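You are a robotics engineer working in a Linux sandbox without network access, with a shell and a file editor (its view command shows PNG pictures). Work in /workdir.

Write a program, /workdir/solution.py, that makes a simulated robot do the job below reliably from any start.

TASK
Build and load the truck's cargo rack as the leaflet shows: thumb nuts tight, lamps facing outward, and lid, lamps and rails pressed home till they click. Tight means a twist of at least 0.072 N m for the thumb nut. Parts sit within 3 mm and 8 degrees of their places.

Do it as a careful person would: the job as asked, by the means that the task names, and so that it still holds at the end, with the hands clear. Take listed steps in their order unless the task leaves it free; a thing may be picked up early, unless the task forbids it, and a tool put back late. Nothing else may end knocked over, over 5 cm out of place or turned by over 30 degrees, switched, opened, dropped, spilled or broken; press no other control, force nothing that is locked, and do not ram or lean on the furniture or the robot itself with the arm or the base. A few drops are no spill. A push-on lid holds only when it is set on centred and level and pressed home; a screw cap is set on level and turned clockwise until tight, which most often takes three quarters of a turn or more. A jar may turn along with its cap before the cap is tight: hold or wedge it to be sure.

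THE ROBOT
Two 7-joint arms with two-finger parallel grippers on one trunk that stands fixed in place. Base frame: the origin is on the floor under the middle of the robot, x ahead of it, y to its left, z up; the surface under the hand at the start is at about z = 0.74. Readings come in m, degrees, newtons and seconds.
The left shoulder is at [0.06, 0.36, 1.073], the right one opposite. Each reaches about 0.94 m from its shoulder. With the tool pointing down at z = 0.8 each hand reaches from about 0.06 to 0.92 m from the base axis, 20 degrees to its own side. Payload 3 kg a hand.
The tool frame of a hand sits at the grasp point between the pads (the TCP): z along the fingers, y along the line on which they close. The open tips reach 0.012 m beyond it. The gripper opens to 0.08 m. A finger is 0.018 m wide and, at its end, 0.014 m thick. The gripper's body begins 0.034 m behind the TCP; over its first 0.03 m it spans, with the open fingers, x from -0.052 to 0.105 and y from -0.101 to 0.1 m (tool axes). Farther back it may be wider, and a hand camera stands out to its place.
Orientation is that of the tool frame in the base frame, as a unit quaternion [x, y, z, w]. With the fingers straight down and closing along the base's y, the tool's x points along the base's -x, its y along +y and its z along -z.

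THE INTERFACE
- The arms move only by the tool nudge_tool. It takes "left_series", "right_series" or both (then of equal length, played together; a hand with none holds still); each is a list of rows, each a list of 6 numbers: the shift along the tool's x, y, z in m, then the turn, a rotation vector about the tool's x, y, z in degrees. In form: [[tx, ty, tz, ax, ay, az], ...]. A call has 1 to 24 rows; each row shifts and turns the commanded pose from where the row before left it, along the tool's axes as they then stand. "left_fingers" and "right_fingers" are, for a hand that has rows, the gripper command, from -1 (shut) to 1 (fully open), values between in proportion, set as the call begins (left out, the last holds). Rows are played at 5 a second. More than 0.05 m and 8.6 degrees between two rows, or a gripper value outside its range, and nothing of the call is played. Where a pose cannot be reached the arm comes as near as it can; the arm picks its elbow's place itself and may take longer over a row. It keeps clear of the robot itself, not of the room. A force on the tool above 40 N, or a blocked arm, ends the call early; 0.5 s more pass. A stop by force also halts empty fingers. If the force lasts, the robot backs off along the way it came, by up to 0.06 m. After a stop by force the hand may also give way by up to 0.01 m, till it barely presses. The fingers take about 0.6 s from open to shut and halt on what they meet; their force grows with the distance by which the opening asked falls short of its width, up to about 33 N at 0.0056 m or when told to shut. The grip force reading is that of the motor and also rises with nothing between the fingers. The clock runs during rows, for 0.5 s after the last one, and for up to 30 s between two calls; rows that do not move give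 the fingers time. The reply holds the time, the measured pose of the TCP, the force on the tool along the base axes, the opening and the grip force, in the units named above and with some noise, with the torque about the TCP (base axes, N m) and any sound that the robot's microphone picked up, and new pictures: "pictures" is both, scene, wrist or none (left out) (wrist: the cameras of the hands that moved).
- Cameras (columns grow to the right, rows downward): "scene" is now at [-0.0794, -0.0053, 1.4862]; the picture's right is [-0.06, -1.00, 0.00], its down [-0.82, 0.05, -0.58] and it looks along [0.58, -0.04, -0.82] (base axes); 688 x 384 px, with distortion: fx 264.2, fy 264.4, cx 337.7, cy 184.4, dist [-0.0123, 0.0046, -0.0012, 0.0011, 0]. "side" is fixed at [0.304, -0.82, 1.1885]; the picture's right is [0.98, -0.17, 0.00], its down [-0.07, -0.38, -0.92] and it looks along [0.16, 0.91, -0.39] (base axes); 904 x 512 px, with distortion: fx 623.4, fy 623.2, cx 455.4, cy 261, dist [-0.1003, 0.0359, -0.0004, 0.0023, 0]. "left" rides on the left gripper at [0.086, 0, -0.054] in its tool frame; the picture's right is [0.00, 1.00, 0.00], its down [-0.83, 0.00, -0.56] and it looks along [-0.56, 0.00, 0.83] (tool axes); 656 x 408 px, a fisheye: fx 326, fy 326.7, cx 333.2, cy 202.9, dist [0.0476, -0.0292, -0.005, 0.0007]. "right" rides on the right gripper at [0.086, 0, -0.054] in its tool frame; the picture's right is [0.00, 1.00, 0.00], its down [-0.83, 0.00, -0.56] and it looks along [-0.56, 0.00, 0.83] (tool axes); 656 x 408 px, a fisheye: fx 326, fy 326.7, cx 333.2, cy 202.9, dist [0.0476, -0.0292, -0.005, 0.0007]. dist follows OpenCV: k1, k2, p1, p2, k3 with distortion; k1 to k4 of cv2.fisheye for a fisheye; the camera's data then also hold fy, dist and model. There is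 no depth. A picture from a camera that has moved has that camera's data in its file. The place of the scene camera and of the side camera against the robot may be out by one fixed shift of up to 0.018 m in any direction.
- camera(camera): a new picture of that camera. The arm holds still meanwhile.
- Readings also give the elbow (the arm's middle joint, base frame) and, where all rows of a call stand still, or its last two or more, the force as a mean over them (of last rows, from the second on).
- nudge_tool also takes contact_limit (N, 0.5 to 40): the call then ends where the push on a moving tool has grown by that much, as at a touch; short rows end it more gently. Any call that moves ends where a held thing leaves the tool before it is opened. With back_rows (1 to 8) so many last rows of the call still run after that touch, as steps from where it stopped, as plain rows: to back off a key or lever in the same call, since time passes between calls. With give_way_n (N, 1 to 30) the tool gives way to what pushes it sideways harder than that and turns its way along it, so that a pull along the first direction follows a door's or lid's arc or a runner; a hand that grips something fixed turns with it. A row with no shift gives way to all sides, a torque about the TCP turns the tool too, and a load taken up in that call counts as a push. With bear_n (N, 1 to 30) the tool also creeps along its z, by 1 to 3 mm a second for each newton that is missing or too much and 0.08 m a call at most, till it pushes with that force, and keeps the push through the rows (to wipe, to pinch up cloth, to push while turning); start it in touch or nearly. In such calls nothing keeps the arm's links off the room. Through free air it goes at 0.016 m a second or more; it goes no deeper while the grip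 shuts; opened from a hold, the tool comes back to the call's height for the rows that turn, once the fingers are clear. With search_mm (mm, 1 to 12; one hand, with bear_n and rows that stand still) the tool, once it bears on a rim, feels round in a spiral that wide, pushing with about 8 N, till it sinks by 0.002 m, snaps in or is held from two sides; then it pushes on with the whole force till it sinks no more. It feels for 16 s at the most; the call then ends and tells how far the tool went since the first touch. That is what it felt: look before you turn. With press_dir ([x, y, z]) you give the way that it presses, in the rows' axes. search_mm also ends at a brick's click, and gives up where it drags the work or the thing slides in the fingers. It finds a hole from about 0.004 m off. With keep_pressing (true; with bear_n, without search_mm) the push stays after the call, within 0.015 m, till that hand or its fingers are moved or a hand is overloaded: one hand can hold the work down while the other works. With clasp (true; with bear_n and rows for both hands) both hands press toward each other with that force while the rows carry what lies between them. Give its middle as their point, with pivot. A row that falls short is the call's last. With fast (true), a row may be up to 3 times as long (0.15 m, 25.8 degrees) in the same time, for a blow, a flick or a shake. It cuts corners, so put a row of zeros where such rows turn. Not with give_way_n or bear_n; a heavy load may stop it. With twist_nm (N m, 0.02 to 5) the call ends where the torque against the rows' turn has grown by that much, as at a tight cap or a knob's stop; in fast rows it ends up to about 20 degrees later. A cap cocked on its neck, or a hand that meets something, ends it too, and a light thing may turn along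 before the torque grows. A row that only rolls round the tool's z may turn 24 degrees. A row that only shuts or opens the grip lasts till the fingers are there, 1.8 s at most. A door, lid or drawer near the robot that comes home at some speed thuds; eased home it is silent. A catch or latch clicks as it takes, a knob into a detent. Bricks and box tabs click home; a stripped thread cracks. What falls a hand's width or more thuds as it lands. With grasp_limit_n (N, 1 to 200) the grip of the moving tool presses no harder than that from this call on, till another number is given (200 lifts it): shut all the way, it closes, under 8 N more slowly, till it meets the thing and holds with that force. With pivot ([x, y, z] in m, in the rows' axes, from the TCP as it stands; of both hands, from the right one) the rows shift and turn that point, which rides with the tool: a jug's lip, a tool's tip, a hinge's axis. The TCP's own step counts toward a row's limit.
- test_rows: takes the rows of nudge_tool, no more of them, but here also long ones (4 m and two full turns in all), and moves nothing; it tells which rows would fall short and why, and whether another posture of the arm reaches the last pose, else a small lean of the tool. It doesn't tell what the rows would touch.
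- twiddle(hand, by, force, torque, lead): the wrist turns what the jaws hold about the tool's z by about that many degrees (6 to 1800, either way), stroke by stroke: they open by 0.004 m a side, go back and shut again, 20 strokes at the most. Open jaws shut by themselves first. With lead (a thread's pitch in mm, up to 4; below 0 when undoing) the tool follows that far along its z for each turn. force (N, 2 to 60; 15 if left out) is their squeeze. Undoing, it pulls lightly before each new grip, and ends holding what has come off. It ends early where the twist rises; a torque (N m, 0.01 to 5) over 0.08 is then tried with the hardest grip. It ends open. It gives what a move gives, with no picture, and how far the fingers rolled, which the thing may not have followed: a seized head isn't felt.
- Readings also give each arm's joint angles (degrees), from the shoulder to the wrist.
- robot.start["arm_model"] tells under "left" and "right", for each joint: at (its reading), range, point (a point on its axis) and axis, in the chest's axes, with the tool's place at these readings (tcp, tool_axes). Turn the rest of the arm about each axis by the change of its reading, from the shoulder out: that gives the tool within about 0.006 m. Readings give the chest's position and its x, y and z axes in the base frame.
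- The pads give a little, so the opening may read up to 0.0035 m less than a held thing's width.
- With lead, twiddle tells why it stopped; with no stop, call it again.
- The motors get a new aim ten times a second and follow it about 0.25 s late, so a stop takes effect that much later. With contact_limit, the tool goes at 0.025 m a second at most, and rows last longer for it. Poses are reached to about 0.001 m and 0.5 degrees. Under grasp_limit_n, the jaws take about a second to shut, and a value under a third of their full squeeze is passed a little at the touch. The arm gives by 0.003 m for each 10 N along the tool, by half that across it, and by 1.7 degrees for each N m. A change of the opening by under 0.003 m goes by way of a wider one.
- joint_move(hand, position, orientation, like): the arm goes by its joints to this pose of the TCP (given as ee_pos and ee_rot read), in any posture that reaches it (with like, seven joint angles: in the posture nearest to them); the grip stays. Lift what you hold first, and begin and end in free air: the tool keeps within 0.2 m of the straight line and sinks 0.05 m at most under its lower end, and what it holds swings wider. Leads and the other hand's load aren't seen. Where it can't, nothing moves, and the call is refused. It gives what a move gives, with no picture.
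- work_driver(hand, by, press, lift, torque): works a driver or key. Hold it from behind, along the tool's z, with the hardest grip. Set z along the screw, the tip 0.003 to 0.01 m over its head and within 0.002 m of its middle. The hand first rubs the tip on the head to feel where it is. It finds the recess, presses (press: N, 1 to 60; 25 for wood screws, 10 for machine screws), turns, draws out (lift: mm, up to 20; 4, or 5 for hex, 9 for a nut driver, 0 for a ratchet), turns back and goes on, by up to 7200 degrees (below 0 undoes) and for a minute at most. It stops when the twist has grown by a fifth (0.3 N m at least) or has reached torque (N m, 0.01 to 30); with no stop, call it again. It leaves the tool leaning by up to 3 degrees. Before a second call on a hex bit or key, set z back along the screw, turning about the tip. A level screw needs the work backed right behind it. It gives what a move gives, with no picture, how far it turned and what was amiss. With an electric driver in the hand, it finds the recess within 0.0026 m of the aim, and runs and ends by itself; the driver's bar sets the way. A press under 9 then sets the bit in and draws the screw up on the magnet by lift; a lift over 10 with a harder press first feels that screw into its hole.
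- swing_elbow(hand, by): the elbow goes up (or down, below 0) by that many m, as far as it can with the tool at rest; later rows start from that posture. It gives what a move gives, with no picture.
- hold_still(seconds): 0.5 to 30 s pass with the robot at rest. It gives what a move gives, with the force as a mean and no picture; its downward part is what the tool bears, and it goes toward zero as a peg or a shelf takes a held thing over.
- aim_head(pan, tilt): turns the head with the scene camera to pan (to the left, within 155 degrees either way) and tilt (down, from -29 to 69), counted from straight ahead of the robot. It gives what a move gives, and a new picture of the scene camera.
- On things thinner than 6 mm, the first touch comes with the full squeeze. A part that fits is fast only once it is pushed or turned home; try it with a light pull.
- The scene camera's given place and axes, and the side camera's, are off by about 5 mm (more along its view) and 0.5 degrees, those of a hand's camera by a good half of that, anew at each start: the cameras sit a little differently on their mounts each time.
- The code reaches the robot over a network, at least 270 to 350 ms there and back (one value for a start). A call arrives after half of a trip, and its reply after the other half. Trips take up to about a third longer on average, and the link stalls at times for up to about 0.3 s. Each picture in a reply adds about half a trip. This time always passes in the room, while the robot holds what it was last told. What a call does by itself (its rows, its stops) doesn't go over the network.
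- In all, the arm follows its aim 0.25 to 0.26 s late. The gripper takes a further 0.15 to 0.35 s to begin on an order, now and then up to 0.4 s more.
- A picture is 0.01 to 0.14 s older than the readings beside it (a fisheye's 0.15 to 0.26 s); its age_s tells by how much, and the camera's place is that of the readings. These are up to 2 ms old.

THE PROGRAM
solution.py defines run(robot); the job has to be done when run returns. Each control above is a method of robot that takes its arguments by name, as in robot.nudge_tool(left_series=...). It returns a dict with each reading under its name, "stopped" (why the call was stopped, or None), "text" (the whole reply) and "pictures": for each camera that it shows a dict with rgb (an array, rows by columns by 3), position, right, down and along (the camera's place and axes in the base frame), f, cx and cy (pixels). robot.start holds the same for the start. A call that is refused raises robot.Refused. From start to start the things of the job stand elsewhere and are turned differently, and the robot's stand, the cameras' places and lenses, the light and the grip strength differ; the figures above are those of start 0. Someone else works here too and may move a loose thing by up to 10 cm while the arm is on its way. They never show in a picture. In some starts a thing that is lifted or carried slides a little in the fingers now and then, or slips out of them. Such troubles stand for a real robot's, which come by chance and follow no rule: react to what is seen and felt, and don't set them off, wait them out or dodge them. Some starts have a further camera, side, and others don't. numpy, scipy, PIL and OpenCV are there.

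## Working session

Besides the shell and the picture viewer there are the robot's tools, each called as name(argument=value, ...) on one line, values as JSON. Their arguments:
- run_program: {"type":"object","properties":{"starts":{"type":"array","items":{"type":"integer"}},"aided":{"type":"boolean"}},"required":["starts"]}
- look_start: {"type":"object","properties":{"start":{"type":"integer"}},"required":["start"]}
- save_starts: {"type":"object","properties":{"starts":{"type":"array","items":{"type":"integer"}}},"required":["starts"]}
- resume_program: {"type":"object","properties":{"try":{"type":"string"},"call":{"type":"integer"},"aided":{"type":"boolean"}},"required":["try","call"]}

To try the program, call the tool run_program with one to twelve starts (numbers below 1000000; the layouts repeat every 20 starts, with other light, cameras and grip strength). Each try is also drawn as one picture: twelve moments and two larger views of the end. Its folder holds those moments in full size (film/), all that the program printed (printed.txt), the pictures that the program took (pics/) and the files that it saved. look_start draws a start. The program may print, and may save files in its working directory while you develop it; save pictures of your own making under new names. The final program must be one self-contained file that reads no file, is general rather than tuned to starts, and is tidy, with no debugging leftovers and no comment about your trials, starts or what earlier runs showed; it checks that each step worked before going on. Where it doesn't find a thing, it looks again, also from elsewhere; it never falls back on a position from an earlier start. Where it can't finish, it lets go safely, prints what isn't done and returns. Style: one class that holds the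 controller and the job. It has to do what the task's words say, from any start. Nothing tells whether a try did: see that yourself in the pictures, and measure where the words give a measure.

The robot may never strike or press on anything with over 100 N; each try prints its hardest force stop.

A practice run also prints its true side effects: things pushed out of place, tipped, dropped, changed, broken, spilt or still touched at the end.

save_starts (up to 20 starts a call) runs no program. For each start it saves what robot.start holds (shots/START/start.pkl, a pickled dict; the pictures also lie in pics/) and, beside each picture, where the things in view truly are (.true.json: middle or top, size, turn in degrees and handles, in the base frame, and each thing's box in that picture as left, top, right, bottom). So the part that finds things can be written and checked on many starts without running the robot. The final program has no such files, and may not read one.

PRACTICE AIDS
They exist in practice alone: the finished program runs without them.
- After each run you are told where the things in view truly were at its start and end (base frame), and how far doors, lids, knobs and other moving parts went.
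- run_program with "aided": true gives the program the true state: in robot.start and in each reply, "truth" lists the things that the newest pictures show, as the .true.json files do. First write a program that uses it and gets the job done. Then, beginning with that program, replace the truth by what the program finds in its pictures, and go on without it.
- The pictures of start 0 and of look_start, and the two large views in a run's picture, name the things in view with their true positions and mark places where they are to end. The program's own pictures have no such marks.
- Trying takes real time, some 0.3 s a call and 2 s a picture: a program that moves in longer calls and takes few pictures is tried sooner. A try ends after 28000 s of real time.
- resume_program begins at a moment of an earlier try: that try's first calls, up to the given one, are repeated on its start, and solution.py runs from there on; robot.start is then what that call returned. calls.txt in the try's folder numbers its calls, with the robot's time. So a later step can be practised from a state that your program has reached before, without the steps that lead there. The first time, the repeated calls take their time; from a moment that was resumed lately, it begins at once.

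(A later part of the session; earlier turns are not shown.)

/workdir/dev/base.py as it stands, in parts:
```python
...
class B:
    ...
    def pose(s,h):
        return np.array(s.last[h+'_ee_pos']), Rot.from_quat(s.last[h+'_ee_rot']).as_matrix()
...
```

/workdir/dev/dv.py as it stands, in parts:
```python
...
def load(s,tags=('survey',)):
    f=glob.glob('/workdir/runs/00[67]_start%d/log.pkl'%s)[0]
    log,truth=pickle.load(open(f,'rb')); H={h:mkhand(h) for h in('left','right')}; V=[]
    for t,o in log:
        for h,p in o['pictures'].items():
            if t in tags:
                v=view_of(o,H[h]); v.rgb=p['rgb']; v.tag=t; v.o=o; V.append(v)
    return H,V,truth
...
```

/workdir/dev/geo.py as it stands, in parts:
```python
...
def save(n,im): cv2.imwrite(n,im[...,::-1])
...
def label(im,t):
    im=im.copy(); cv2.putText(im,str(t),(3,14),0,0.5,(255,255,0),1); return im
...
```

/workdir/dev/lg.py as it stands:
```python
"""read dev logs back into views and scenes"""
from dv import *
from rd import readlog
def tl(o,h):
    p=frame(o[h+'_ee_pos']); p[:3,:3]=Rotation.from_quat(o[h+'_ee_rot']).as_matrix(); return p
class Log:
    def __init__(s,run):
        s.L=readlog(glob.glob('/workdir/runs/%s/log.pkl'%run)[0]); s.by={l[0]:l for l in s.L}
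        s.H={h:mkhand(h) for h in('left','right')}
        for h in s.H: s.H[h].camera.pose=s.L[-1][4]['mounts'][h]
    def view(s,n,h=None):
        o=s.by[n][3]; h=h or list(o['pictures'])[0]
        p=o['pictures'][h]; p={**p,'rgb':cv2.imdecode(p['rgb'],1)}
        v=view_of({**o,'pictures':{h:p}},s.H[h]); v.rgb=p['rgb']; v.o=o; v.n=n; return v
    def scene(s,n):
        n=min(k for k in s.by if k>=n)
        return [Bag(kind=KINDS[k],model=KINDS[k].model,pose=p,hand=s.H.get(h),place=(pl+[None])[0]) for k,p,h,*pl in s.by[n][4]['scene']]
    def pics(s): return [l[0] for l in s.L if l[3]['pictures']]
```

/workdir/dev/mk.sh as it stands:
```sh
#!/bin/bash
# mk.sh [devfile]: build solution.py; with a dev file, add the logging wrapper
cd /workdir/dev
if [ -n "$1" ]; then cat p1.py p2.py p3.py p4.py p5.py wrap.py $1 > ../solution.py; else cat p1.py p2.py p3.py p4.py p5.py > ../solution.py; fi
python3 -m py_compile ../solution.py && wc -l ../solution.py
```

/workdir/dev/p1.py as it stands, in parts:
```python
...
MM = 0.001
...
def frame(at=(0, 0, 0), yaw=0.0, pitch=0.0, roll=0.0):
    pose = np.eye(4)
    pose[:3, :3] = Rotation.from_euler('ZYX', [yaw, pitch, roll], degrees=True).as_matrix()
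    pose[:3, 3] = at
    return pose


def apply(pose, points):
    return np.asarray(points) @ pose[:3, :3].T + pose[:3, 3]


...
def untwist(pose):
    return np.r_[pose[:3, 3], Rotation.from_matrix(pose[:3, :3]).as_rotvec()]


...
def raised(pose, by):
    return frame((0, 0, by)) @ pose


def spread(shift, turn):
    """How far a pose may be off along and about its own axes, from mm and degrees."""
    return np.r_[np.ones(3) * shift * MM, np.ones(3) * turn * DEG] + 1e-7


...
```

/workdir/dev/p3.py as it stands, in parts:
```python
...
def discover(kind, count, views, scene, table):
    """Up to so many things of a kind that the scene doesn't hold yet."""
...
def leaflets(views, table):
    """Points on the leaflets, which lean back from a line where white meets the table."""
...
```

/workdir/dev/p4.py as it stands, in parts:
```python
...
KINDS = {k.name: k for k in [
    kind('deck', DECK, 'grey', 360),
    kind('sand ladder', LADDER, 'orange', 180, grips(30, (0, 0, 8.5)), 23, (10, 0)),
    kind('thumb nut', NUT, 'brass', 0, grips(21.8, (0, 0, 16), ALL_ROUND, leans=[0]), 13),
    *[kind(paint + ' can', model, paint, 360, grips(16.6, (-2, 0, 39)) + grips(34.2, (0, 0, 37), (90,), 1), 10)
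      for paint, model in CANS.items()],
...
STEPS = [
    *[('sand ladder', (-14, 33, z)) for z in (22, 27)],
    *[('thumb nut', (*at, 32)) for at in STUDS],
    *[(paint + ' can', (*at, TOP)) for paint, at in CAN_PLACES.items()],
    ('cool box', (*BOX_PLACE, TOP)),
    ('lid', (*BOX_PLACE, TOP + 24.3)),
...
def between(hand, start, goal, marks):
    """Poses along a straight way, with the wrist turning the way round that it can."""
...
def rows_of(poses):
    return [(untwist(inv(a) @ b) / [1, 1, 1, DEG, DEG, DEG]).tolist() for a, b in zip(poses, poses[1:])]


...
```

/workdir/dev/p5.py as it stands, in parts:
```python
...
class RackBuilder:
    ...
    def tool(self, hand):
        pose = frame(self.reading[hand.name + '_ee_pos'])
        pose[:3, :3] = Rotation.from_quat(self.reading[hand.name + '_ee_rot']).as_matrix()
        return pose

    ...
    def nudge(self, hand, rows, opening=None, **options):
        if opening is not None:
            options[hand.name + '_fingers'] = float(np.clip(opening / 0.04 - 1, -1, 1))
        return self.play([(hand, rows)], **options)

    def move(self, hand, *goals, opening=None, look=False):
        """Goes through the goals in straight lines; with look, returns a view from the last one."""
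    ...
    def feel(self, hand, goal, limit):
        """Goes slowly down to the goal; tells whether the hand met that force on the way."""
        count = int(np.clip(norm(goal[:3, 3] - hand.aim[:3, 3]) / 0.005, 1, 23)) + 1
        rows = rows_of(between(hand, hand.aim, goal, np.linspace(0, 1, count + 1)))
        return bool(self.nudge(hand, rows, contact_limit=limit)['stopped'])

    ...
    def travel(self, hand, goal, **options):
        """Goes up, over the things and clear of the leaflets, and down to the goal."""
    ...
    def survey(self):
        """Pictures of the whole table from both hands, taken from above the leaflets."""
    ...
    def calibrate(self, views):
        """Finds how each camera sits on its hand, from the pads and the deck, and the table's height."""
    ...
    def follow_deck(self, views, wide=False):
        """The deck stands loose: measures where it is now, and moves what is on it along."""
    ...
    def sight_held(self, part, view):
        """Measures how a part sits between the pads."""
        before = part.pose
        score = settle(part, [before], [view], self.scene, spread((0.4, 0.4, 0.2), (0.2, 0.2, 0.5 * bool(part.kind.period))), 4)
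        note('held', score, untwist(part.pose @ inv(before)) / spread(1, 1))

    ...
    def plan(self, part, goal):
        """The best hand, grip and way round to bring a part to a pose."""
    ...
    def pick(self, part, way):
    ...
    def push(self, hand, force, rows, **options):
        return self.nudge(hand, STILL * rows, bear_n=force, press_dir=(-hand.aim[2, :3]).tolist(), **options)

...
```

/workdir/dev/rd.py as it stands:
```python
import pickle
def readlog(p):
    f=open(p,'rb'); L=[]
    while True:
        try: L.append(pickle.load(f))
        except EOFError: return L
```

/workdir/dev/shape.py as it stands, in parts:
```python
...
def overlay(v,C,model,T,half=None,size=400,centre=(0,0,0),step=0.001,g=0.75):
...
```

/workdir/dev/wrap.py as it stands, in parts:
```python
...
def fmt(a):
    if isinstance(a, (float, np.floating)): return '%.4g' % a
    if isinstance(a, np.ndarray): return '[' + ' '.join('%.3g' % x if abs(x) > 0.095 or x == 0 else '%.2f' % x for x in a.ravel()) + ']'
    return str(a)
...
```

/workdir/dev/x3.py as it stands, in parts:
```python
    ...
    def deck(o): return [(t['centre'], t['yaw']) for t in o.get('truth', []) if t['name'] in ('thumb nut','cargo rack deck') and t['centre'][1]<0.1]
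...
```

View /workdir/v/a.png

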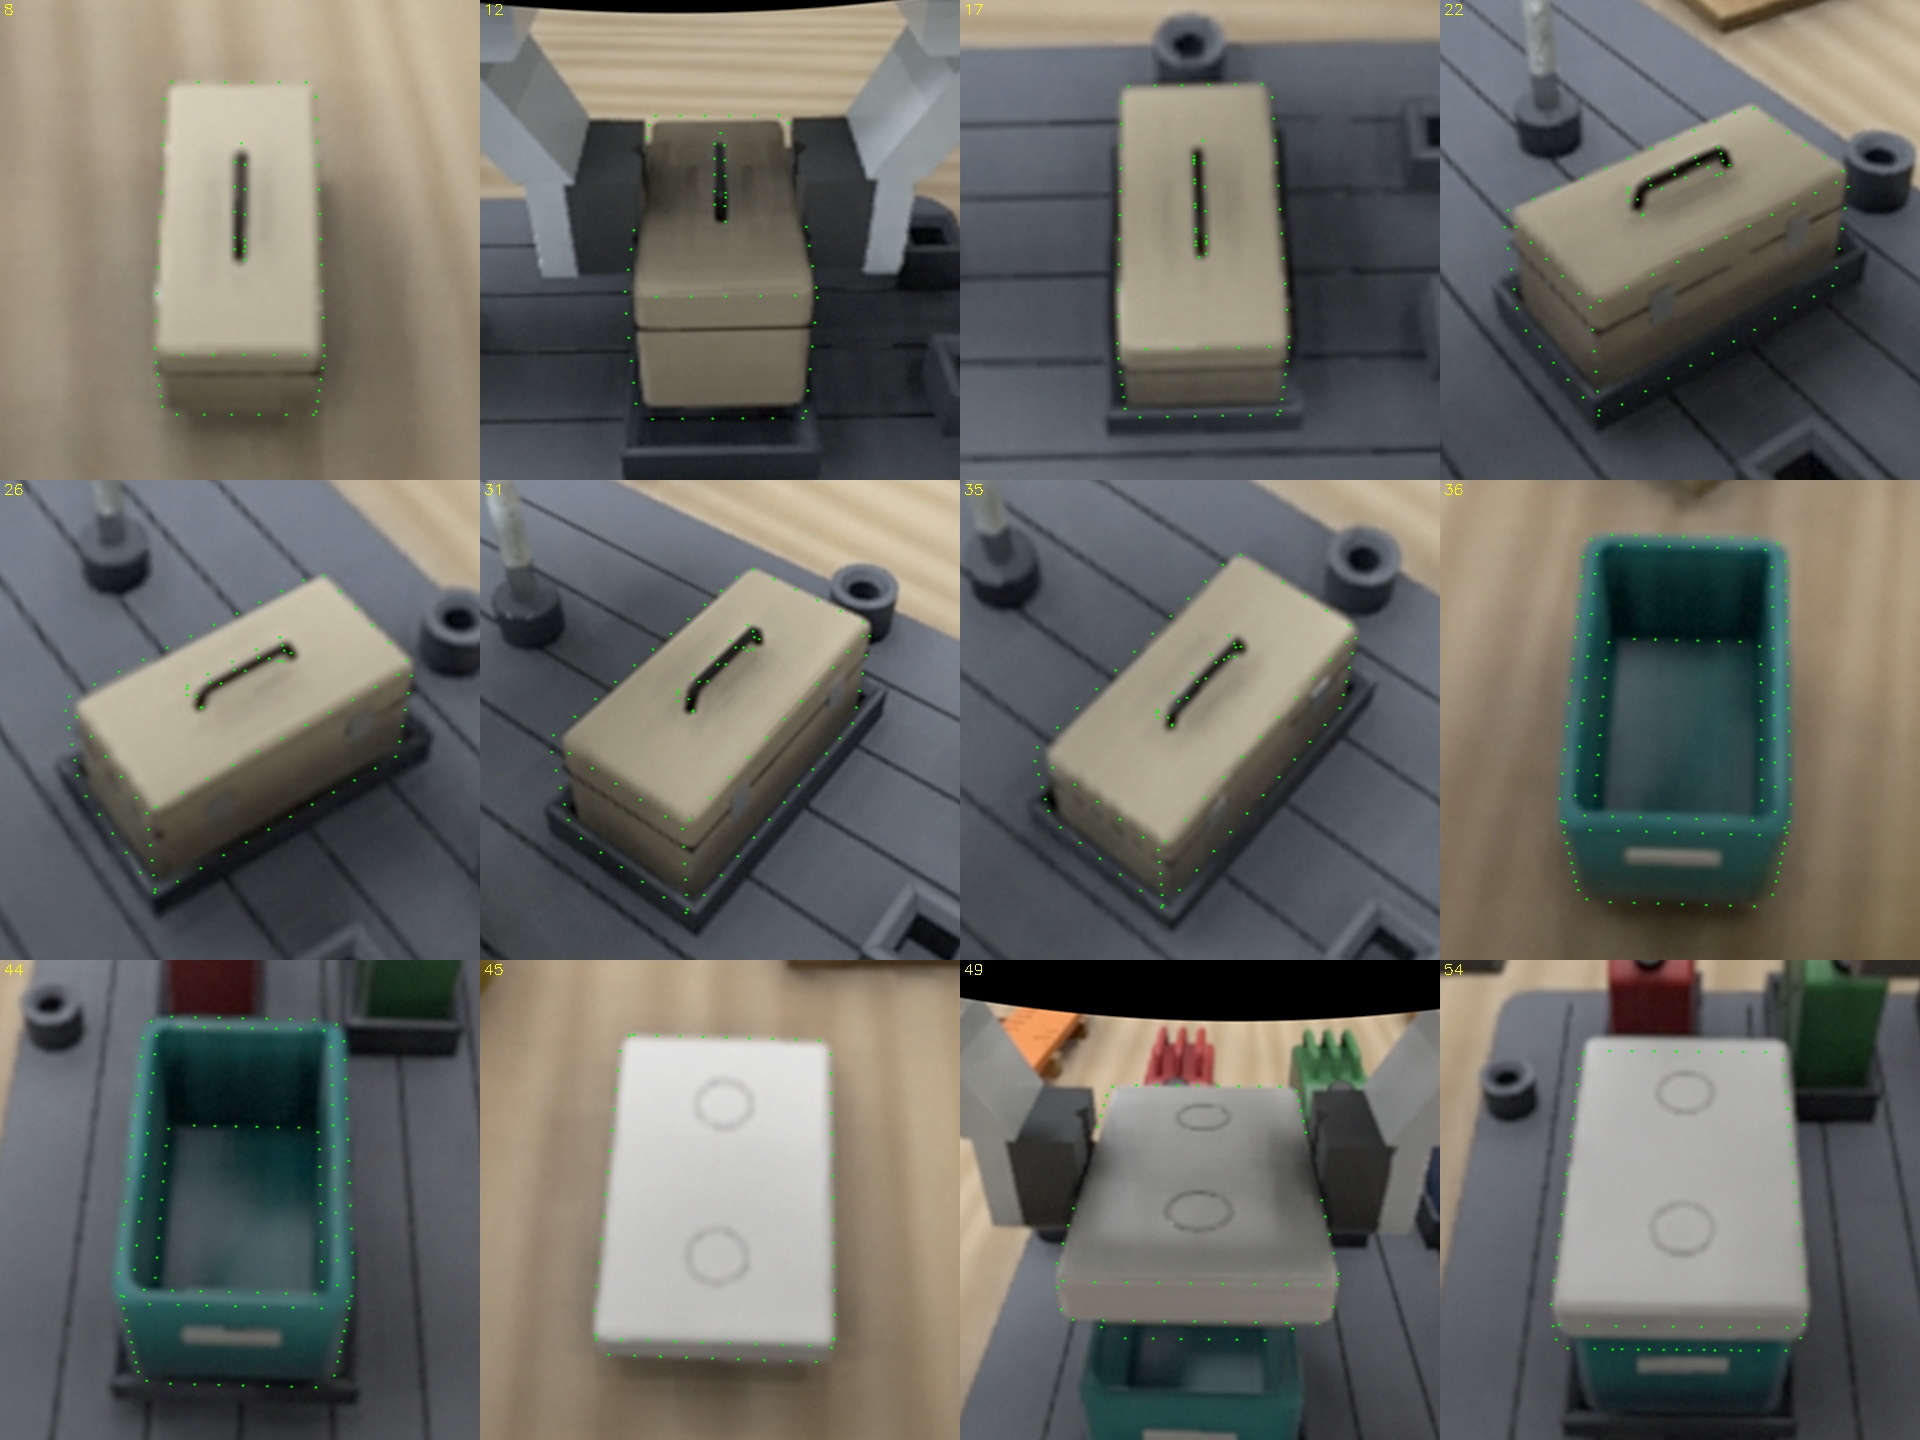

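```bash
cd /workdir/dev; rm ../v/a.png; python3 - <<'E'
from lg import *
ims=[]
for run,n in (('012_start24',159),('012_start24',200),('012_start29',12),('012_start24',128),('012_start25',205),('012_start25',31)):
    L=Log(run); n=min(k for k in L.pics() if k>=n); v=L.view(n); sc=L.scene(n+1); held=[t for t in sc if t.hand is not None]
    print(n,[(t['name'],t['centre'],t['tilt'],t['yaw']) for t in v.o['truth'] if norm(np.array(t['centre'])-v.tool[:3,3])<0.025], apply(v.tool@held[0].pose,held[0].model.middle)*1000)
    ims.append(label(overlay(v,[*held,sc[0]],half=0.045,size=480,scene=[*v.fingers,*sc],step=0.0015),run+' %d'%n))
save('/workdir/v/a.png',np.vstack([np.hstack(ims[:3]),np.hstack(ims[3:])]))
E
```

```text
159 [('model cool box', [0.394, 0.067, 0.783], 1, 83.0)] [394.6   66.89 787.51]
200 [('model fire extinguisher', [0.381, -0.033, 0.801], 0, -97.0)] [380.61 -32.42 800.71]
12 [('sand ladder', [0.523, -0.075, 0.799], 0, -90.0)] [522.95 -75.63 799.37]
129 [('blue jerry can', [0.473, 0.121, 0.799], 2, -97.0)] [473.43 120.17 798.76]
205 [('model gas bottle', [0.409, 0.024, 0.797], 0, -150.0)] [409.22  24.61 797.08]
31 [('thumb nut', [0.489, 0.09, 0.805], 0, -110.0)] [489.19  88.76 805.01]
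```

View /workdir/v/a.png

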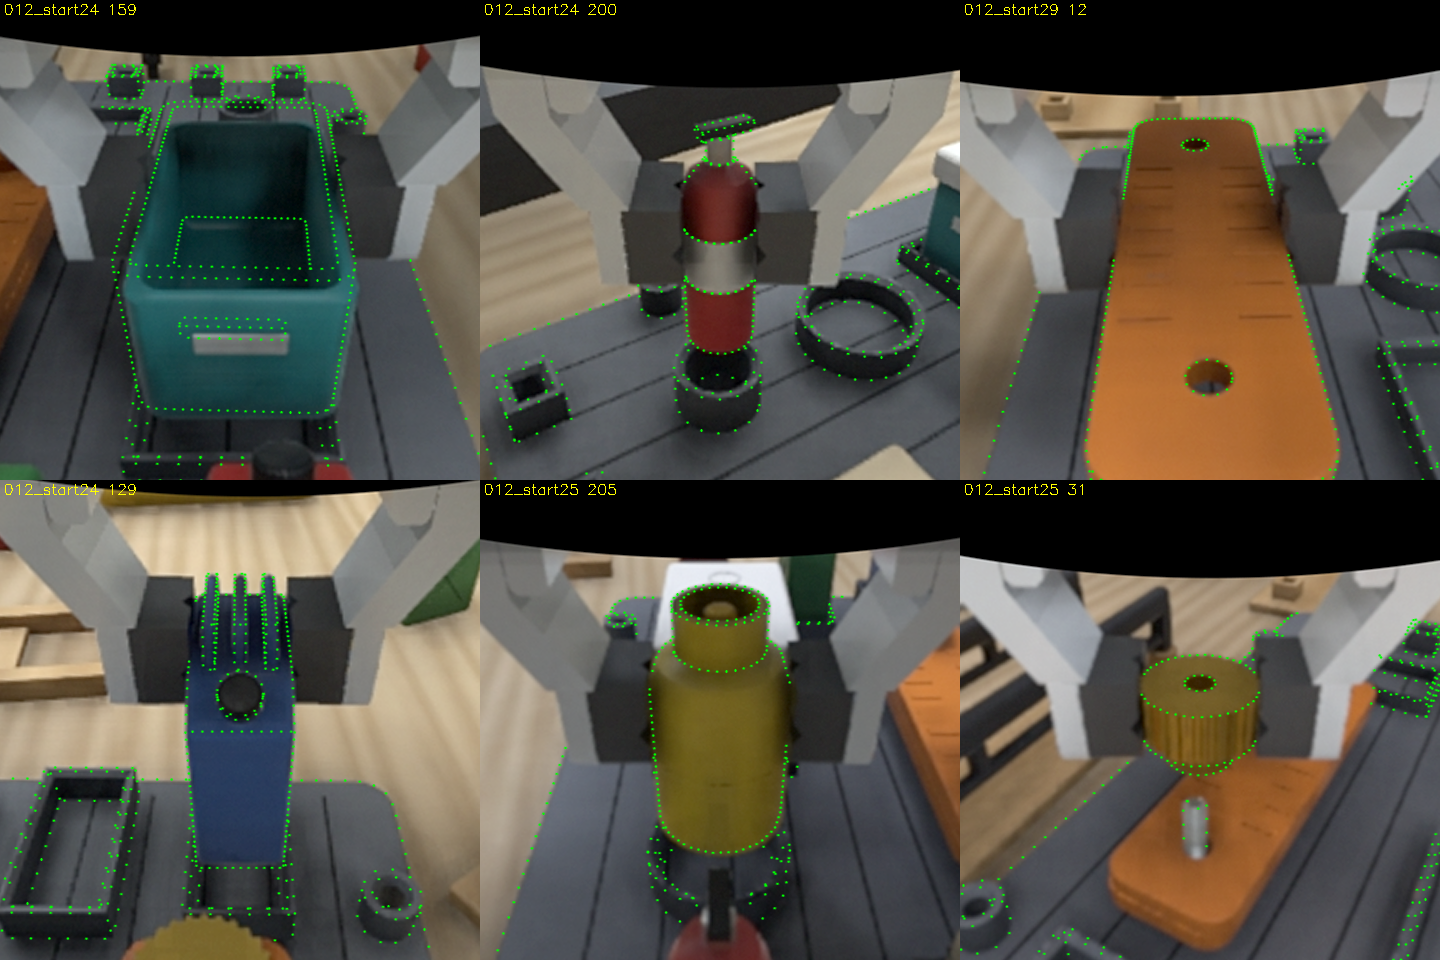

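```bash
cd /workdir/dev; cat x2.py | head -50; cat x3.py
```

```text
def DEV(job, robot):
    r = job.robot
    if robot.start['time'] < 1:
        h = job.hands[1]; aim = job.tool(h)
        def go(tag, goal, still=0, **kw):
            nonlocal aim
            n = kw.pop('n', None)
            rows = rows_of(between(h, aim, goal, (1 - np.cos(np.linspace(0, np.pi, n + 1))) / 2))
            o = job.nudge(h, rows + STILL * still, **kw); aim = goal
            e = [(job.tool(h)[:3, 3] - aim[:3, 3]) / MM]
            for k in range(2):
                job.nudge(h, STILL * 2); e.append((job.tool(h)[:3, 3] - aim[:3, 3]) / MM)
            open('out.txt', 'a').write('%s %s %s\n' % (tag, ' '.join(fmt(x) for x in e), np.round(o['right_joint angles'])))
        for k in range(8):
            P = frame((0.6 + 0.02 * (k % 3), -0.05 + 0.03 * (k % 2), 0.87), yaw=20 * (k % 4)) @ DOWN
            go('far ', frame((0.65, -0.3, 0.9)) @ DOWN, n=22 if k % 2 else 9, fast=not k % 2)
            go('back', P, n=22 if k % 2 else 9, fast=not k % 2)
            go('down', raised(P, -0.03), n=4)
            go('feel', raised(P, -0.042), n=4, contact_limit=5)
            go('tiny', frame((0.001, 0, -0.042)) @ P, n=1)
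            go('tiny', frame((0.001, 0.001, -0.042)) @ P, n=1)
        return
    h = job.hands[0]
    key = "left joints allow a turn about the tool's z of"
    def deck(o): return [(t['centre'], t['yaw']) for t in o.get('truth', []) if 'deck' in t['name']]
    def roll(by, lead=0, **kw):
        n = int(np.ceil(abs(by) / 20))
        return job.nudge(h, [[0, 0, lead * by / 360 / n, 0, 0, by / n]] * n, **kw)
    def torque(n=6): return np.mean([job.nudge(h, STILL)['left_moment'] for k in range(n)], 0)
    o = job.nudge(h, STILL * 2); note(o.get(key))
    fwd, back = 150, -150
    o = roll(fwd - 80, 0.0008, twist_nm=0.08)
    for k in range(12):
        job.nudge(h, STILL * 2, 0.028)
        o = roll(-220); note(o.get(key))
        job.nudge(h, STILL * 2, 0)
        o = roll(220, 0.0008, twist_nm=0.08, pictures='wrist'); note(o.get(key), deck(o))
        if o['stopped']: break
    note('T', torque())
    for k in range(14):
        o = roll(2, pictures='wrist'); note('T', torque(), heading(job.tool(h)), deck(o))
    for k in range(3): note('hold', r.hold_still(seconds=2)['left_moment'])
    job.nudge(h, STILL * 2, 0.028); note('T', torque())
def DEV(job, robot):
    r = job.robot
    h = job.hands[0]
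    def deck(o): return [(t['centre'], t['yaw']) for t in o.get('truth', []) if t['name'] in ('thumb nut','cargo rack deck') and t['centre'][1]<0.1]
    def roll(by, step=20, **kw):
        n = int(np.ceil(abs(by) / step))
        o = job.nudge(h, [[0, 0, 0, 0, 0, by / n]] * n, pictures='wrist', **kw); note(heading(job.tool(h)), deck(o))
        return o
    def regrip(by):
        job.nudge(h, STILL * 2, 0.028); roll(-by); job.nudge(h, STILL * 2, 0)
    regrip(60)
    for lim in (0.1, 0.12, 0.14, 0.16, 0.2, 0.25):
        o = roll(48, 2, twist_nm=lim)
        if not o['stopped']: regrip(48)
    for lim in (0.25, 0.3, 0.5):
        regrip(60); roll(60, 10, twist_nm=lim)
    regrip(60); roll(100, 20)
    for lim in (0.06, 0.08, 0.1, 0.13, 0.16, 0.2):
        roll(-24, 2, twist_nm=lim)
```

```bash
cd /workdir/dev; python3 - <<'E'
import pickle,glob
T={}
for s in range(20):
    f=glob.glob('/workdir/shots/%d/start.pkl'%s)
    if f:
        st=pickle.load(open(f[0],'rb')); T[s]=(st['left_ee_pos'][0],st['right_ee_pos'][0])
print(T)
open('which.py','w').write('def WHICH(robot):\n    T = %r\n    return min(T, key=lambda s: abs(T[s][0] - robot.start["left_ee_pos"][0]) + abs(T[s][1] - robot.start["right_ee_pos"][0]))\n'%{k:(float(a),float(b)) for k,(a,b) in T.items()})
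E
cat which.py > x4.py; cat >> x4.py <<'E'
def DEV(job, robot):
    name, at = [STEPS[4], STEPS[11], STEPS[7], STEPS[0], STEPS[10], STEPS[3]][WHICH(robot) % 6]
    views = job.survey(); job.calibrate(views); job.boards = leaflets(views, job.table)
    sort = KINDS[name]
    part = discover(sort, 2 if name in ('sand ladder', 'thumb nut') else 1, views, job.scene, job.table)[0]
    height = min(sort.levels, key=lambda z: abs(job.table + z * MM - part.pose[2, 3]))
    part.pose = raised(part.pose, job.table + height * MM - part.pose[2, 3]); job.scene.append(part)
    place = frame(np.array(at) * MM); way = job.plan(part, job.deck.pose @ place); place = place @ frame(yaw=way.turn)
    job.pick(part, way); h = way.hand; entry = sort.entry
    def seat(off=(0, 0)): return job.deck.pose @ frame((off[0] * MM, off[1] * MM, 0)) @ place @ inv(part.pose)
    def where():
        d = job.tool(h) @ part.pose
        return np.r_[(inv(job.deck.pose) @ d)[:3, 3] - place[:3, 3], untwist(inv(job.deck.pose @ place) @ d)[3:]] / spread(1, 1)
    out = open('out.txt', 'w')
    v = job.travel(h, raised(seat(), entry + 0.012), look=True); job.follow_deck([v]); job.sight_held(part, v)
    for off in ((1.5, 0), (-1.5, 0), (0, 1.5), (0, -1.5), (-2.5, 0), (0, 2.5)):
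        for mode in 'ABCD':
            job.move(h, raised(seat(off), entry + 0.003)); a = where(); t = job.reading['time']; tag = ''
            goal = raised(seat(off), -0.003)
            if mode == 'A':
                job.feel(h, goal, 5)
                if where()[2] > entry / MM - 3: tag = '2nd'; job.feel(h, goal, 8)
            if mode == 'B': job.push(h, 6, 12, give_way_n=1)
            if mode == 'C':
                rows = rows_of(between(h, h.aim, goal, np.linspace(0, 1, 8))); job.nudge(h, rows, contact_limit=8, give_way_n=1)
            if mode == 'D': job.push(h, 6, 12)
            b = where(); F = job.deck.pose[:3, :3].T @ job.reading[h.name + '_ft_force']; t = job.reading['time'] - t
            h.aim = job.tool(h); job.feel(h, raised(h.aim, entry + 0.012 - b[2] * MM), 6); h.aim = job.tool(h)
            before = job.deck.pose
            v = job.move(h, raised(seat(), entry + 0.012), look=True); job.follow_deck([v])
            print(name, mode, off, fmt(np.round(a[:2], 1)), '->', fmt(np.round(b, 1)), 'F', fmt(np.round(F, 1)), 'deck', fmt(np.round((inv(before) @ job.deck.pose @ place)[:2, 3] / MM - place[:2, 3] / MM, 1)), '%.0fs' % t, tag, file=out, flush=True)
E
./mk.sh x4.py; (sleep 200; top -b -n1 | head -15 > /tmp/top.txt) &
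```

```text
{0: (0.6218, 0.6374), 1: (0.6686, 0.4539), 2: (0.5021, 0.4587), 3: (0.5247, 0.4838), 4: (0.5999, 0.5411), 5: (0.4812, 0.652), 6: (0.6142, 0.5371), 7: (0.5973, 0.6482), 8: (0.5936, 0.5829), 9: (0.482, 0.4765), 10: (0.4961, 0.6318), 11: (0.5716, 0.4386), 12: (0.5514, 0.5325), 13: (0.6477, 0.5582), 14: (0.4813, 0.4671), 15: (0.6219, 0.5444), 16: (0.5461, 0.5283), 17: (0.6388, 0.4744), 18: (0.6081, 0.5462), 19: (0.478, 0.5588)}
1100 ../solution.py
```

run_program(starts=[0,1,2,3,4,5], aided=true)

```text
start 0: the program ran to its end; ended at 238 s after 112 calls; force stops 0; side effects: cr can2 is still touched; picture: runs/013_start0/film.png
truly, at the start (base frame, m): cargo rack deck middle [0.434, 0.036, 0.762], turned -91.0 degrees; sand ladder middle [0.343, 0.259, 0.752], turned -105.0 degrees; sand ladder middle [0.403, 0.243, 0.752], turned -105.0 degrees; red jerry can middle [0.497, 0.267, 0.764], turned 2.0 degrees; green jerry can middle [0.475, 0.199, 0.764], turned -18.0 degrees; blue jerry can middle [0.281, 0.058, 0.764], turned 45.0 degrees; model cool box middle [0.356, -0.293, 0.755], turned -180.0 degrees; model gas bottle middle [0.375, -0.207, 0.763], turned -154.0 degrees; model fire extinguisher middle [0.426, -0.194, 0.763], turned 55.0 degrees; model tool chest middle [0.627, -0.202, 0.751], turned -88.0 degrees; thumb nut middle [0.673, 0.268, 0.748], turned -54.0 degrees; thumb nut middle [0.557, 0.202, 0.748], turned -164.0 degrees; cool box lid middle [0.303, -0.107, 0.747], turned 70.0 degrees; model spot lamp middle [0.318, -0.215, 0.757], turned 44.0 degrees; model spot lamp middle [0.281, -0.008, 0.757], turned -33.0 degrees; model spot lamp middle [0.4, -0.152, 0.757], turned 2.0 degrees
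truly, at the end (base frame, m): cargo rack deck middle [0.432, 0.044, 0.762], turned -88.0 degrees; sand ladder middle [0.343, 0.259, 0.752], turned -105.0 degrees; sand ladder middle [0.403, 0.243, 0.752], turned -105.0 degrees; red jerry can middle [0.497, 0.267, 0.764], turned 2.0 degrees; green jerry can middle [0.475, 0.199, 0.764], turned -18.0 degrees; blue jerry can middle [0.466, 0.142, 0.8], turned -89.0 degrees; model cool box middle [0.356, -0.293, 0.755], turned -180.0 degrees; model gas bottle middle [0.375, -0.207, 0.763], turned -154.0 degrees; model fire extinguisher middle [0.426, -0.194, 0.763], turned 55.0 degrees; model tool chest middle [0.627, -0.202, 0.751], turned -88.0 degrees; thumb nut middle [0.673, 0.268, 0.748], turned -54.0 degrees; thumb nut middle [0.557, 0.202, 0.748], turned -164.0 degrees; cool box lid middle [0.303, -0.107, 0.747], turned 70.0 degrees; model spot lamp middle [0.318, -0.215, 0.757], turned 44.0 degrees; model spot lamp middle [0.281, -0.008, 0.757], turned -33.0 degrees; model spot lamp middle [0.4, -0.152, 0.757], turned 2.0 degrees

start 1: the program ran to its end; ended at 235 s after 113 calls; force stops 0; side effects: cr gas is still touched; picture: runs/013_start1/film.png
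truly, at the start (base frame, m): cargo rack deck middle [0.453, -0.006, 0.762], turned -92.0 degrees; sand ladder middle [0.287, 0.235, 0.752], turned -97.0 degrees; sand ladder middle [0.348, 0.227, 0.752], turned -97.0 degrees; red jerry can middle [0.533, 0.178, 0.764], turned -171.0 degrees; green jerry can middle [0.611, 0.148, 0.764], turned 92.0 degrees; blue jerry can middle [0.326, 0.108, 0.764], turned 13.0 degrees; model cool box middle [0.328, -0.199, 0.755], turned -85.0 degrees; model gas bottle middle [0.399, -0.228, 0.763], turned -64.0 degrees; model fire extinguisher middle [0.581, -0.179, 0.763], turned 28.0 degrees; model tool chest middle [0.315, -0.117, 0.751], turned -133.0 degrees; thumb nut middle [0.338, -0.059, 0.748], turned -143.0 degrees; thumb nut middle [0.539, 0.274, 0.748], turned 6.0 degrees; cool box lid middle [0.454, -0.284, 0.747], turned -94.0 degrees; model spot lamp middle [0.408, -0.167, 0.757], turned 15.0 degrees; model spot lamp middle [0.551, -0.299, 0.757], turned 140.0 degrees; model spot lamp middle [0.595, -0.121, 0.757], turned 42.0 degrees
truly, at the end (base frame, m): cargo rack deck middle [0.456, -0.009, 0.762], turned -90.0 degrees; sand ladder middle [0.287, 0.235, 0.752], turned -97.0 degrees; sand ladder middle [0.348, 0.227, 0.752], turned -97.0 degrees; red jerry can middle [0.533, 0.178, 0.764], turned -171.0 degrees; green jerry can middle [0.611, 0.148, 0.764], turned 92.0 degrees; blue jerry can middle [0.326, 0.108, 0.764], turned 13.0 degrees; model cool box middle [0.328, -0.199, 0.755], turned -85.0 degrees; model gas bottle middle [0.423, -0.039, 0.798], turned -30.0 degrees; model fire extinguisher middle [0.581, -0.179, 0.763], turned 28.0 degrees; model tool chest middle [0.315, -0.117, 0.751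], turned -133.0 degrees; thumb nut middle [0.338, -0.059, 0.748], turned -143.0 degrees; thumb nut middle [0.539, 0.274, 0.748], turned 6.0 degrees; cool box lid middle [0.454, -0.284, 0.747], turned -94.0 degrees; model spot lamp middle [0.408, -0.167, 0.757], turned 15.0 degrees; model spot lamp middle [0.551, -0.299, 0.757], turned 140.0 degrees; model spot lamp middle [0.595, -0.121, 0.757], turned 42.0 degrees

start 2: the program ran to its end; ended at 243 s after 112 calls; force stops 0; side effects: cr cooler is still touched; picture: runs/013_start2/film.png
truly, at the start (base frame, m): cargo rack deck middle [0.599, 0.032, 0.762], turned -89.0 degrees; sand ladder middle [0.575, 0.236, 0.752], turned -85.0 degrees; sand ladder middle [0.636, 0.242, 0.752], turned -85.0 degrees; red jerry can middle [0.464, 0.089, 0.764], turned 81.0 degrees; green jerry can middle [0.542, 0.325, 0.764], turned 7.0 degrees; blue jerry can middle [0.481, 0.019, 0.764], turned 139.0 degrees; model cool box middle [0.497, -0.187, 0.755], turned -100.0 degrees; model gas bottle middle [0.497, -0.292, 0.763], turned -9.0 degrees; model fire extinguisher middle [0.738, -0.193, 0.763], turned -167.0 degrees; model tool chest middle [0.787, -0.256, 0.751], turned -11.0 degrees; thumb nut middle [0.509, 0.203, 0.748], turned 42.0 degrees; thumb nut middle [0.733, 0.258, 0.748], turned 77.0 degrees; cool box lid middle [0.47, -0.058, 0.747], turned -145.0 degrees; model spot lamp middle [0.43, 0.012, 0.757], turned -157.0 degrees; model spot lamp middle [0.753, -0.102, 0.757], turned -77.0 degrees; model spot lamp middle [0.736, -0.29, 0.757], turned 117.0 degrees
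truly, at the end (base frame, m): cargo rack deck middle [0.595, 0.026, 0.762], turned -88.0 degrees; sand ladder middle [0.575, 0.236, 0.752], turned -85.0 degrees; sand ladder middle [0.636, 0.242, 0.752], turned -85.0 degrees; red jerry can middle [0.464, 0.089, 0.764], turned 81.0 degrees; green jerry can middle [0.542, 0.325, 0.764], turned 7.0 degrees; blue jerry can middle [0.481, 0.019, 0.764], turned 139.0 degrees; model cool box middle [0.563, 0.058, 0.787], turned -89.0 degrees; model gas bottle middle [0.497, -0.292, 0.763], turned -9.0 degrees; model fire extinguisher middle [0.738, -0.193, 0.763], turned -167.0 degrees; model tool chest middle [0.787, -0.256, 0.751], turned -11.0 degrees; thumb nut middle [0.509, 0.203, 0.748], turned 42.0 degrees; thumb nut middle [0.733, 0.258, 0.748], turned 77.0 degrees; cool box lid middle [0.47, -0.058, 0.747], turned -145.0 degrees; model spot lamp middle [0.43, 0.012, 0.757], turned -157.0 degrees; model spot lamp middle [0.753, -0.102, 0.757], turned -77.0 degrees; model spot lamp middle [0.736, -0.29, 0.757], turned 117.0 degrees

start 3: the program ran to its end; ended at 239 s after 113 calls; force stops 0; side effects: cr ladder0 is still touched; picture: runs/013_start3/film.png
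truly, at the start (base frame, m): cargo rack deck middle [0.451, 0.093, 0.762], turned -90.0 degrees; sand ladder middle [0.371, 0.387, 0.752], turned -95.0 degrees; sand ladder middle [0.433, 0.382, 0.752], turned -95.0 degrees; red jerry can middle [0.595, 0.252, 0.764], turned -177.0 degrees; green jerry can middle [0.562, 0.373, 0.764], turned 6.0 degrees; blue jerry can middle [0.485, 0.32, 0.764], turned -73.0 degrees; model cool box middle [0.335, 0.168, 0.755], turned -98.0 degrees; model gas bottle middle [0.324, -0.201, 0.763], turned 108.0 degrees; model fire extinguisher middle [0.323, 0.252, 0.763], turned 164.0 degrees; model tool chest middle [0.464, -0.188, 0.751], turned 2.0 degrees; thumb nut middle [0.536, 0.265, 0.748], turned 111.0 degrees; thumb nut middle [0.272, 0.223, 0.748], turned 23.0 degrees; cool box lid middle [0.307, 0.062, 0.747], turned 9.0 degrees; model spot lamp middle [0.329, -0.064, 0.757], turned -67.0 degrees; model spot lamp middle [0.575, -0.176, 0.757], turned 2.0 degrees; model spot lamp middle [0.399, -0.148, 0.757], turned -93.0 degrees
truly, at the end (base frame, m): cargo rack deck middle [0.448, 0.094, 0.762], turned -90.0 degrees; sand ladder middle [0.481, 0.107, 0.801], turned -91.0 degrees; sand ladder middle [0.433, 0.382, 0.752], turned -95.0 degrees; red jerry can middle [0.595, 0.252, 0.764], turned -177.0 degrees; green jerry can middle [0.562, 0.373, 0.764], turned 6.0 degrees; blue jerry can middle [0.485, 0.32, 0.764], turned -73.0 degrees; model cool box middle [0.335, 0.168, 0.755], turned -98.0 degrees; model gas bottle middle [0.324, -0.201, 0.763], turned 108.0 degrees; model fire extinguisher middle [0.323, 0.252, 0.763], turned 164.0 degrees; model tool chest middle [0.464, -0.188, 0.751], turned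 2.0 degrees; thumb nut middle [0.536, 0.265, 0.748], turned 111.0 degrees; thumb nut middle [0.272, 0.223, 0.748], turned 23.0 degrees; cool box lid middle [0.307, 0.062, 0.747], turned 9.0 degrees; model spot lamp middle [0.329, -0.064, 0.757], turned -67.0 degrees; model spot lamp middle [0.575, -0.176, 0.757], turned 2.0 degrees; model spot lamp middle [0.399, -0.148, 0.757], turned -93.0 degrees

start 4: the program ran to its end; ended at 246 s after 113 calls; force stops 0; side effects: cr fire is still touched; picture: runs/013_start4/film.png
truly, at the start (base frame, m): cargo rack deck middle [0.424, 0.027, 0.762], turned -88.0 degrees; sand ladder middle [0.364, 0.232, 0.752], turned -90.0 degrees; sand ladder middle [0.426, 0.232, 0.752], turned -90.0 degrees; red jerry can middle [0.376, 0.349, 0.764], turned 80.0 degrees; green jerry can middle [0.567, 0.252, 0.764], turned -161.0 degrees; blue jerry can middle [0.284, 0.008, 0.764], turned 71.0 degrees; model cool box middle [0.282, -0.188, 0.755], turned 10.0 degrees; model gas bottle middle [0.513, -0.284, 0.763], turned -110.0 degrees; model fire extinguisher middle [0.275, -0.121, 0.763], turned 161.0 degrees; model tool chest middle [0.437, -0.3, 0.751], turned 72.0 degrees; thumb nut middle [0.28, 0.165, 0.748], turned -3.0 degrees; thumb nut middle [0.491, 0.242, 0.748], turned 19.0 degrees; cool box lid middle [0.624, -0.111, 0.747], turned 21.0 degrees; model spot lamp middle [0.428, -0.193, 0.757], turned -141.0 degrees; model spot lamp middle [0.379, -0.233, 0.757], turned -157.0 degrees; model spot lamp middle [0.381, -0.157, 0.757], turned -19.0 degrees
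truly, at the end (base frame, m): cargo rack deck middle [0.428, 0.024, 0.762], turned -86.0 degrees; sand ladder middle [0.364, 0.232, 0.752], turned -90.0 degrees; sand ladder middle [0.426, 0.232, 0.752], turned -90.0 degrees; red jerry can middle [0.376, 0.349, 0.764], turned 80.0 degrees; green jerry can middle [0.567, 0.252, 0.764], turned -161.0 degrees; blue jerry can middle [0.284, 0.008, 0.764], turned 71.0 degrees; model cool box middle [0.282, -0.188, 0.755], turned 10.0 degrees; model gas bottle middle [0.513, -0.284, 0.763], turned -110.0 degrees; model fire extinguisher middle [0.402, -0.05, 0.801], turned -87.0 degrees; model tool chest middle [0.437, -0.3, 0.751], turned 72.0 degrees; thumb nut middle [0.28, 0.165, 0.748], turned -3.0 degrees; thumb nut middle [0.491, 0.242, 0.748], turned 19.0 degrees; cool box lid middle [0.624, -0.111, 0.747], turned 21.0 degrees; model spot lamp middle [0.428, -0.193, 0.757], turned -141.0 degrees; model spot lamp middle [0.379, -0.233, 0.757], turned -157.0 degrees; model spot lamp middle [0.381, -0.157, 0.757], turned -19.0 degrees

start 5: the program ran to its end; ended at 132 s after 55 calls; force stops 0; side effects: cr nut0 is still touched; picture: runs/013_start5/film.png
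truly, at the start (base frame, m): cargo rack deck middle [0.451, 0.043, 0.762], turned -93.0 degrees; sand ladder middle [0.315, 0.269, 0.752], turned -94.0 degrees; sand ladder middle [0.377, 0.264, 0.752], turned -94.0 degrees; red jerry can middle [0.373, 0.406, 0.764], turned 82.0 degrees; green jerry can middle [0.449, 0.357, 0.764], turned 32.0 degrees; blue jerry can middle [0.524, 0.198, 0.764], turned 165.0 degrees; model cool box middle [0.327, -0.18, 0.755], turned 142.0 degrees; model gas bottle middle [0.608, -0.15, 0.763], turned 158.0 degrees; model fire extinguisher middle [0.334, -0.092, 0.763], turned -33.0 degrees; model tool chest middle [0.55, -0.221, 0.751], turned 20.0 degrees; thumb nut middle [0.581, 0.39, 0.748], turned -118.0 degrees; thumb nut middle [0.453, 0.226, 0.748], turned -103.0 degrees; cool box lid middle [0.354, -0.272, 0.747], turned 167.0 degrees; model spot lamp middle [0.261, -0.17, 0.757], turned -45.0 degrees; model spot lamp middle [0.413, -0.123, 0.757], turned 18.0 degrees; model spot lamp middle [0.281, -0.026, 0.757], turned 138.0 degrees
truly, at the end (base frame, m): cargo rack deck middle [0.449, 0.049, 0.784], turned -93.0 degrees; sand ladder middle [0.315, 0.269, 0.752], turned -94.0 degrees; sand ladder middle [0.377, 0.264, 0.752], turned -94.0 degrees; red jerry can middle [0.373, 0.406, 0.764], turned 82.0 degrees; green jerry can middle [0.449, 0.357, 0.764], turned 32.0 degrees; blue jerry can middle [0.524, 0.198, 0.764], turned 165.0 degrees; model cool box middle [0.327, -0.18, 0.755], turned 142.0 degrees; model gas bottle middle [0.608, -0.15, 0.763], turned 158.0 degrees; model fire extinguisher middle [0.334, -0.092, 0.763], turned -33.0 degrees; model tool chest middle [0.55, -0.221, 0.751], turned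 20.0 degrees; thumb nut middle [0.48, 0.025, 0.806], turned -162.0 degrees; thumb nut middle [0.453, 0.226, 0.748], turned -103.0 degrees; cool box lid middle [0.354, -0.272, 0.747], turned 167.0 degrees; model spot lamp middle [0.261, -0.17, 0.757], turned -45.0 degrees; model spot lamp middle [0.413, -0.123, 0.757], turned 18.0 degrees; model spot lamp middle [0.281, -0.026, 0.757], turned 138.0 degrees
Traceback (most recent call last):
  File "solution.py", line 1063, in run
    DEV(job, robot)
    ~~~^^^^^^^^^^^^
  File "solution.py", line 1099, in DEV
    v = job.move(h, raised(seat(), entry + 0.012), look=True); job.follow_deck([v])
                                                               ~~~~~~~~~~~~~~~^^^^^
  File "solution.py", line 824, in follow_deck
    raise Setback('the deck is not where it was')
<run_path>.Setback: the deck is not where it was
```

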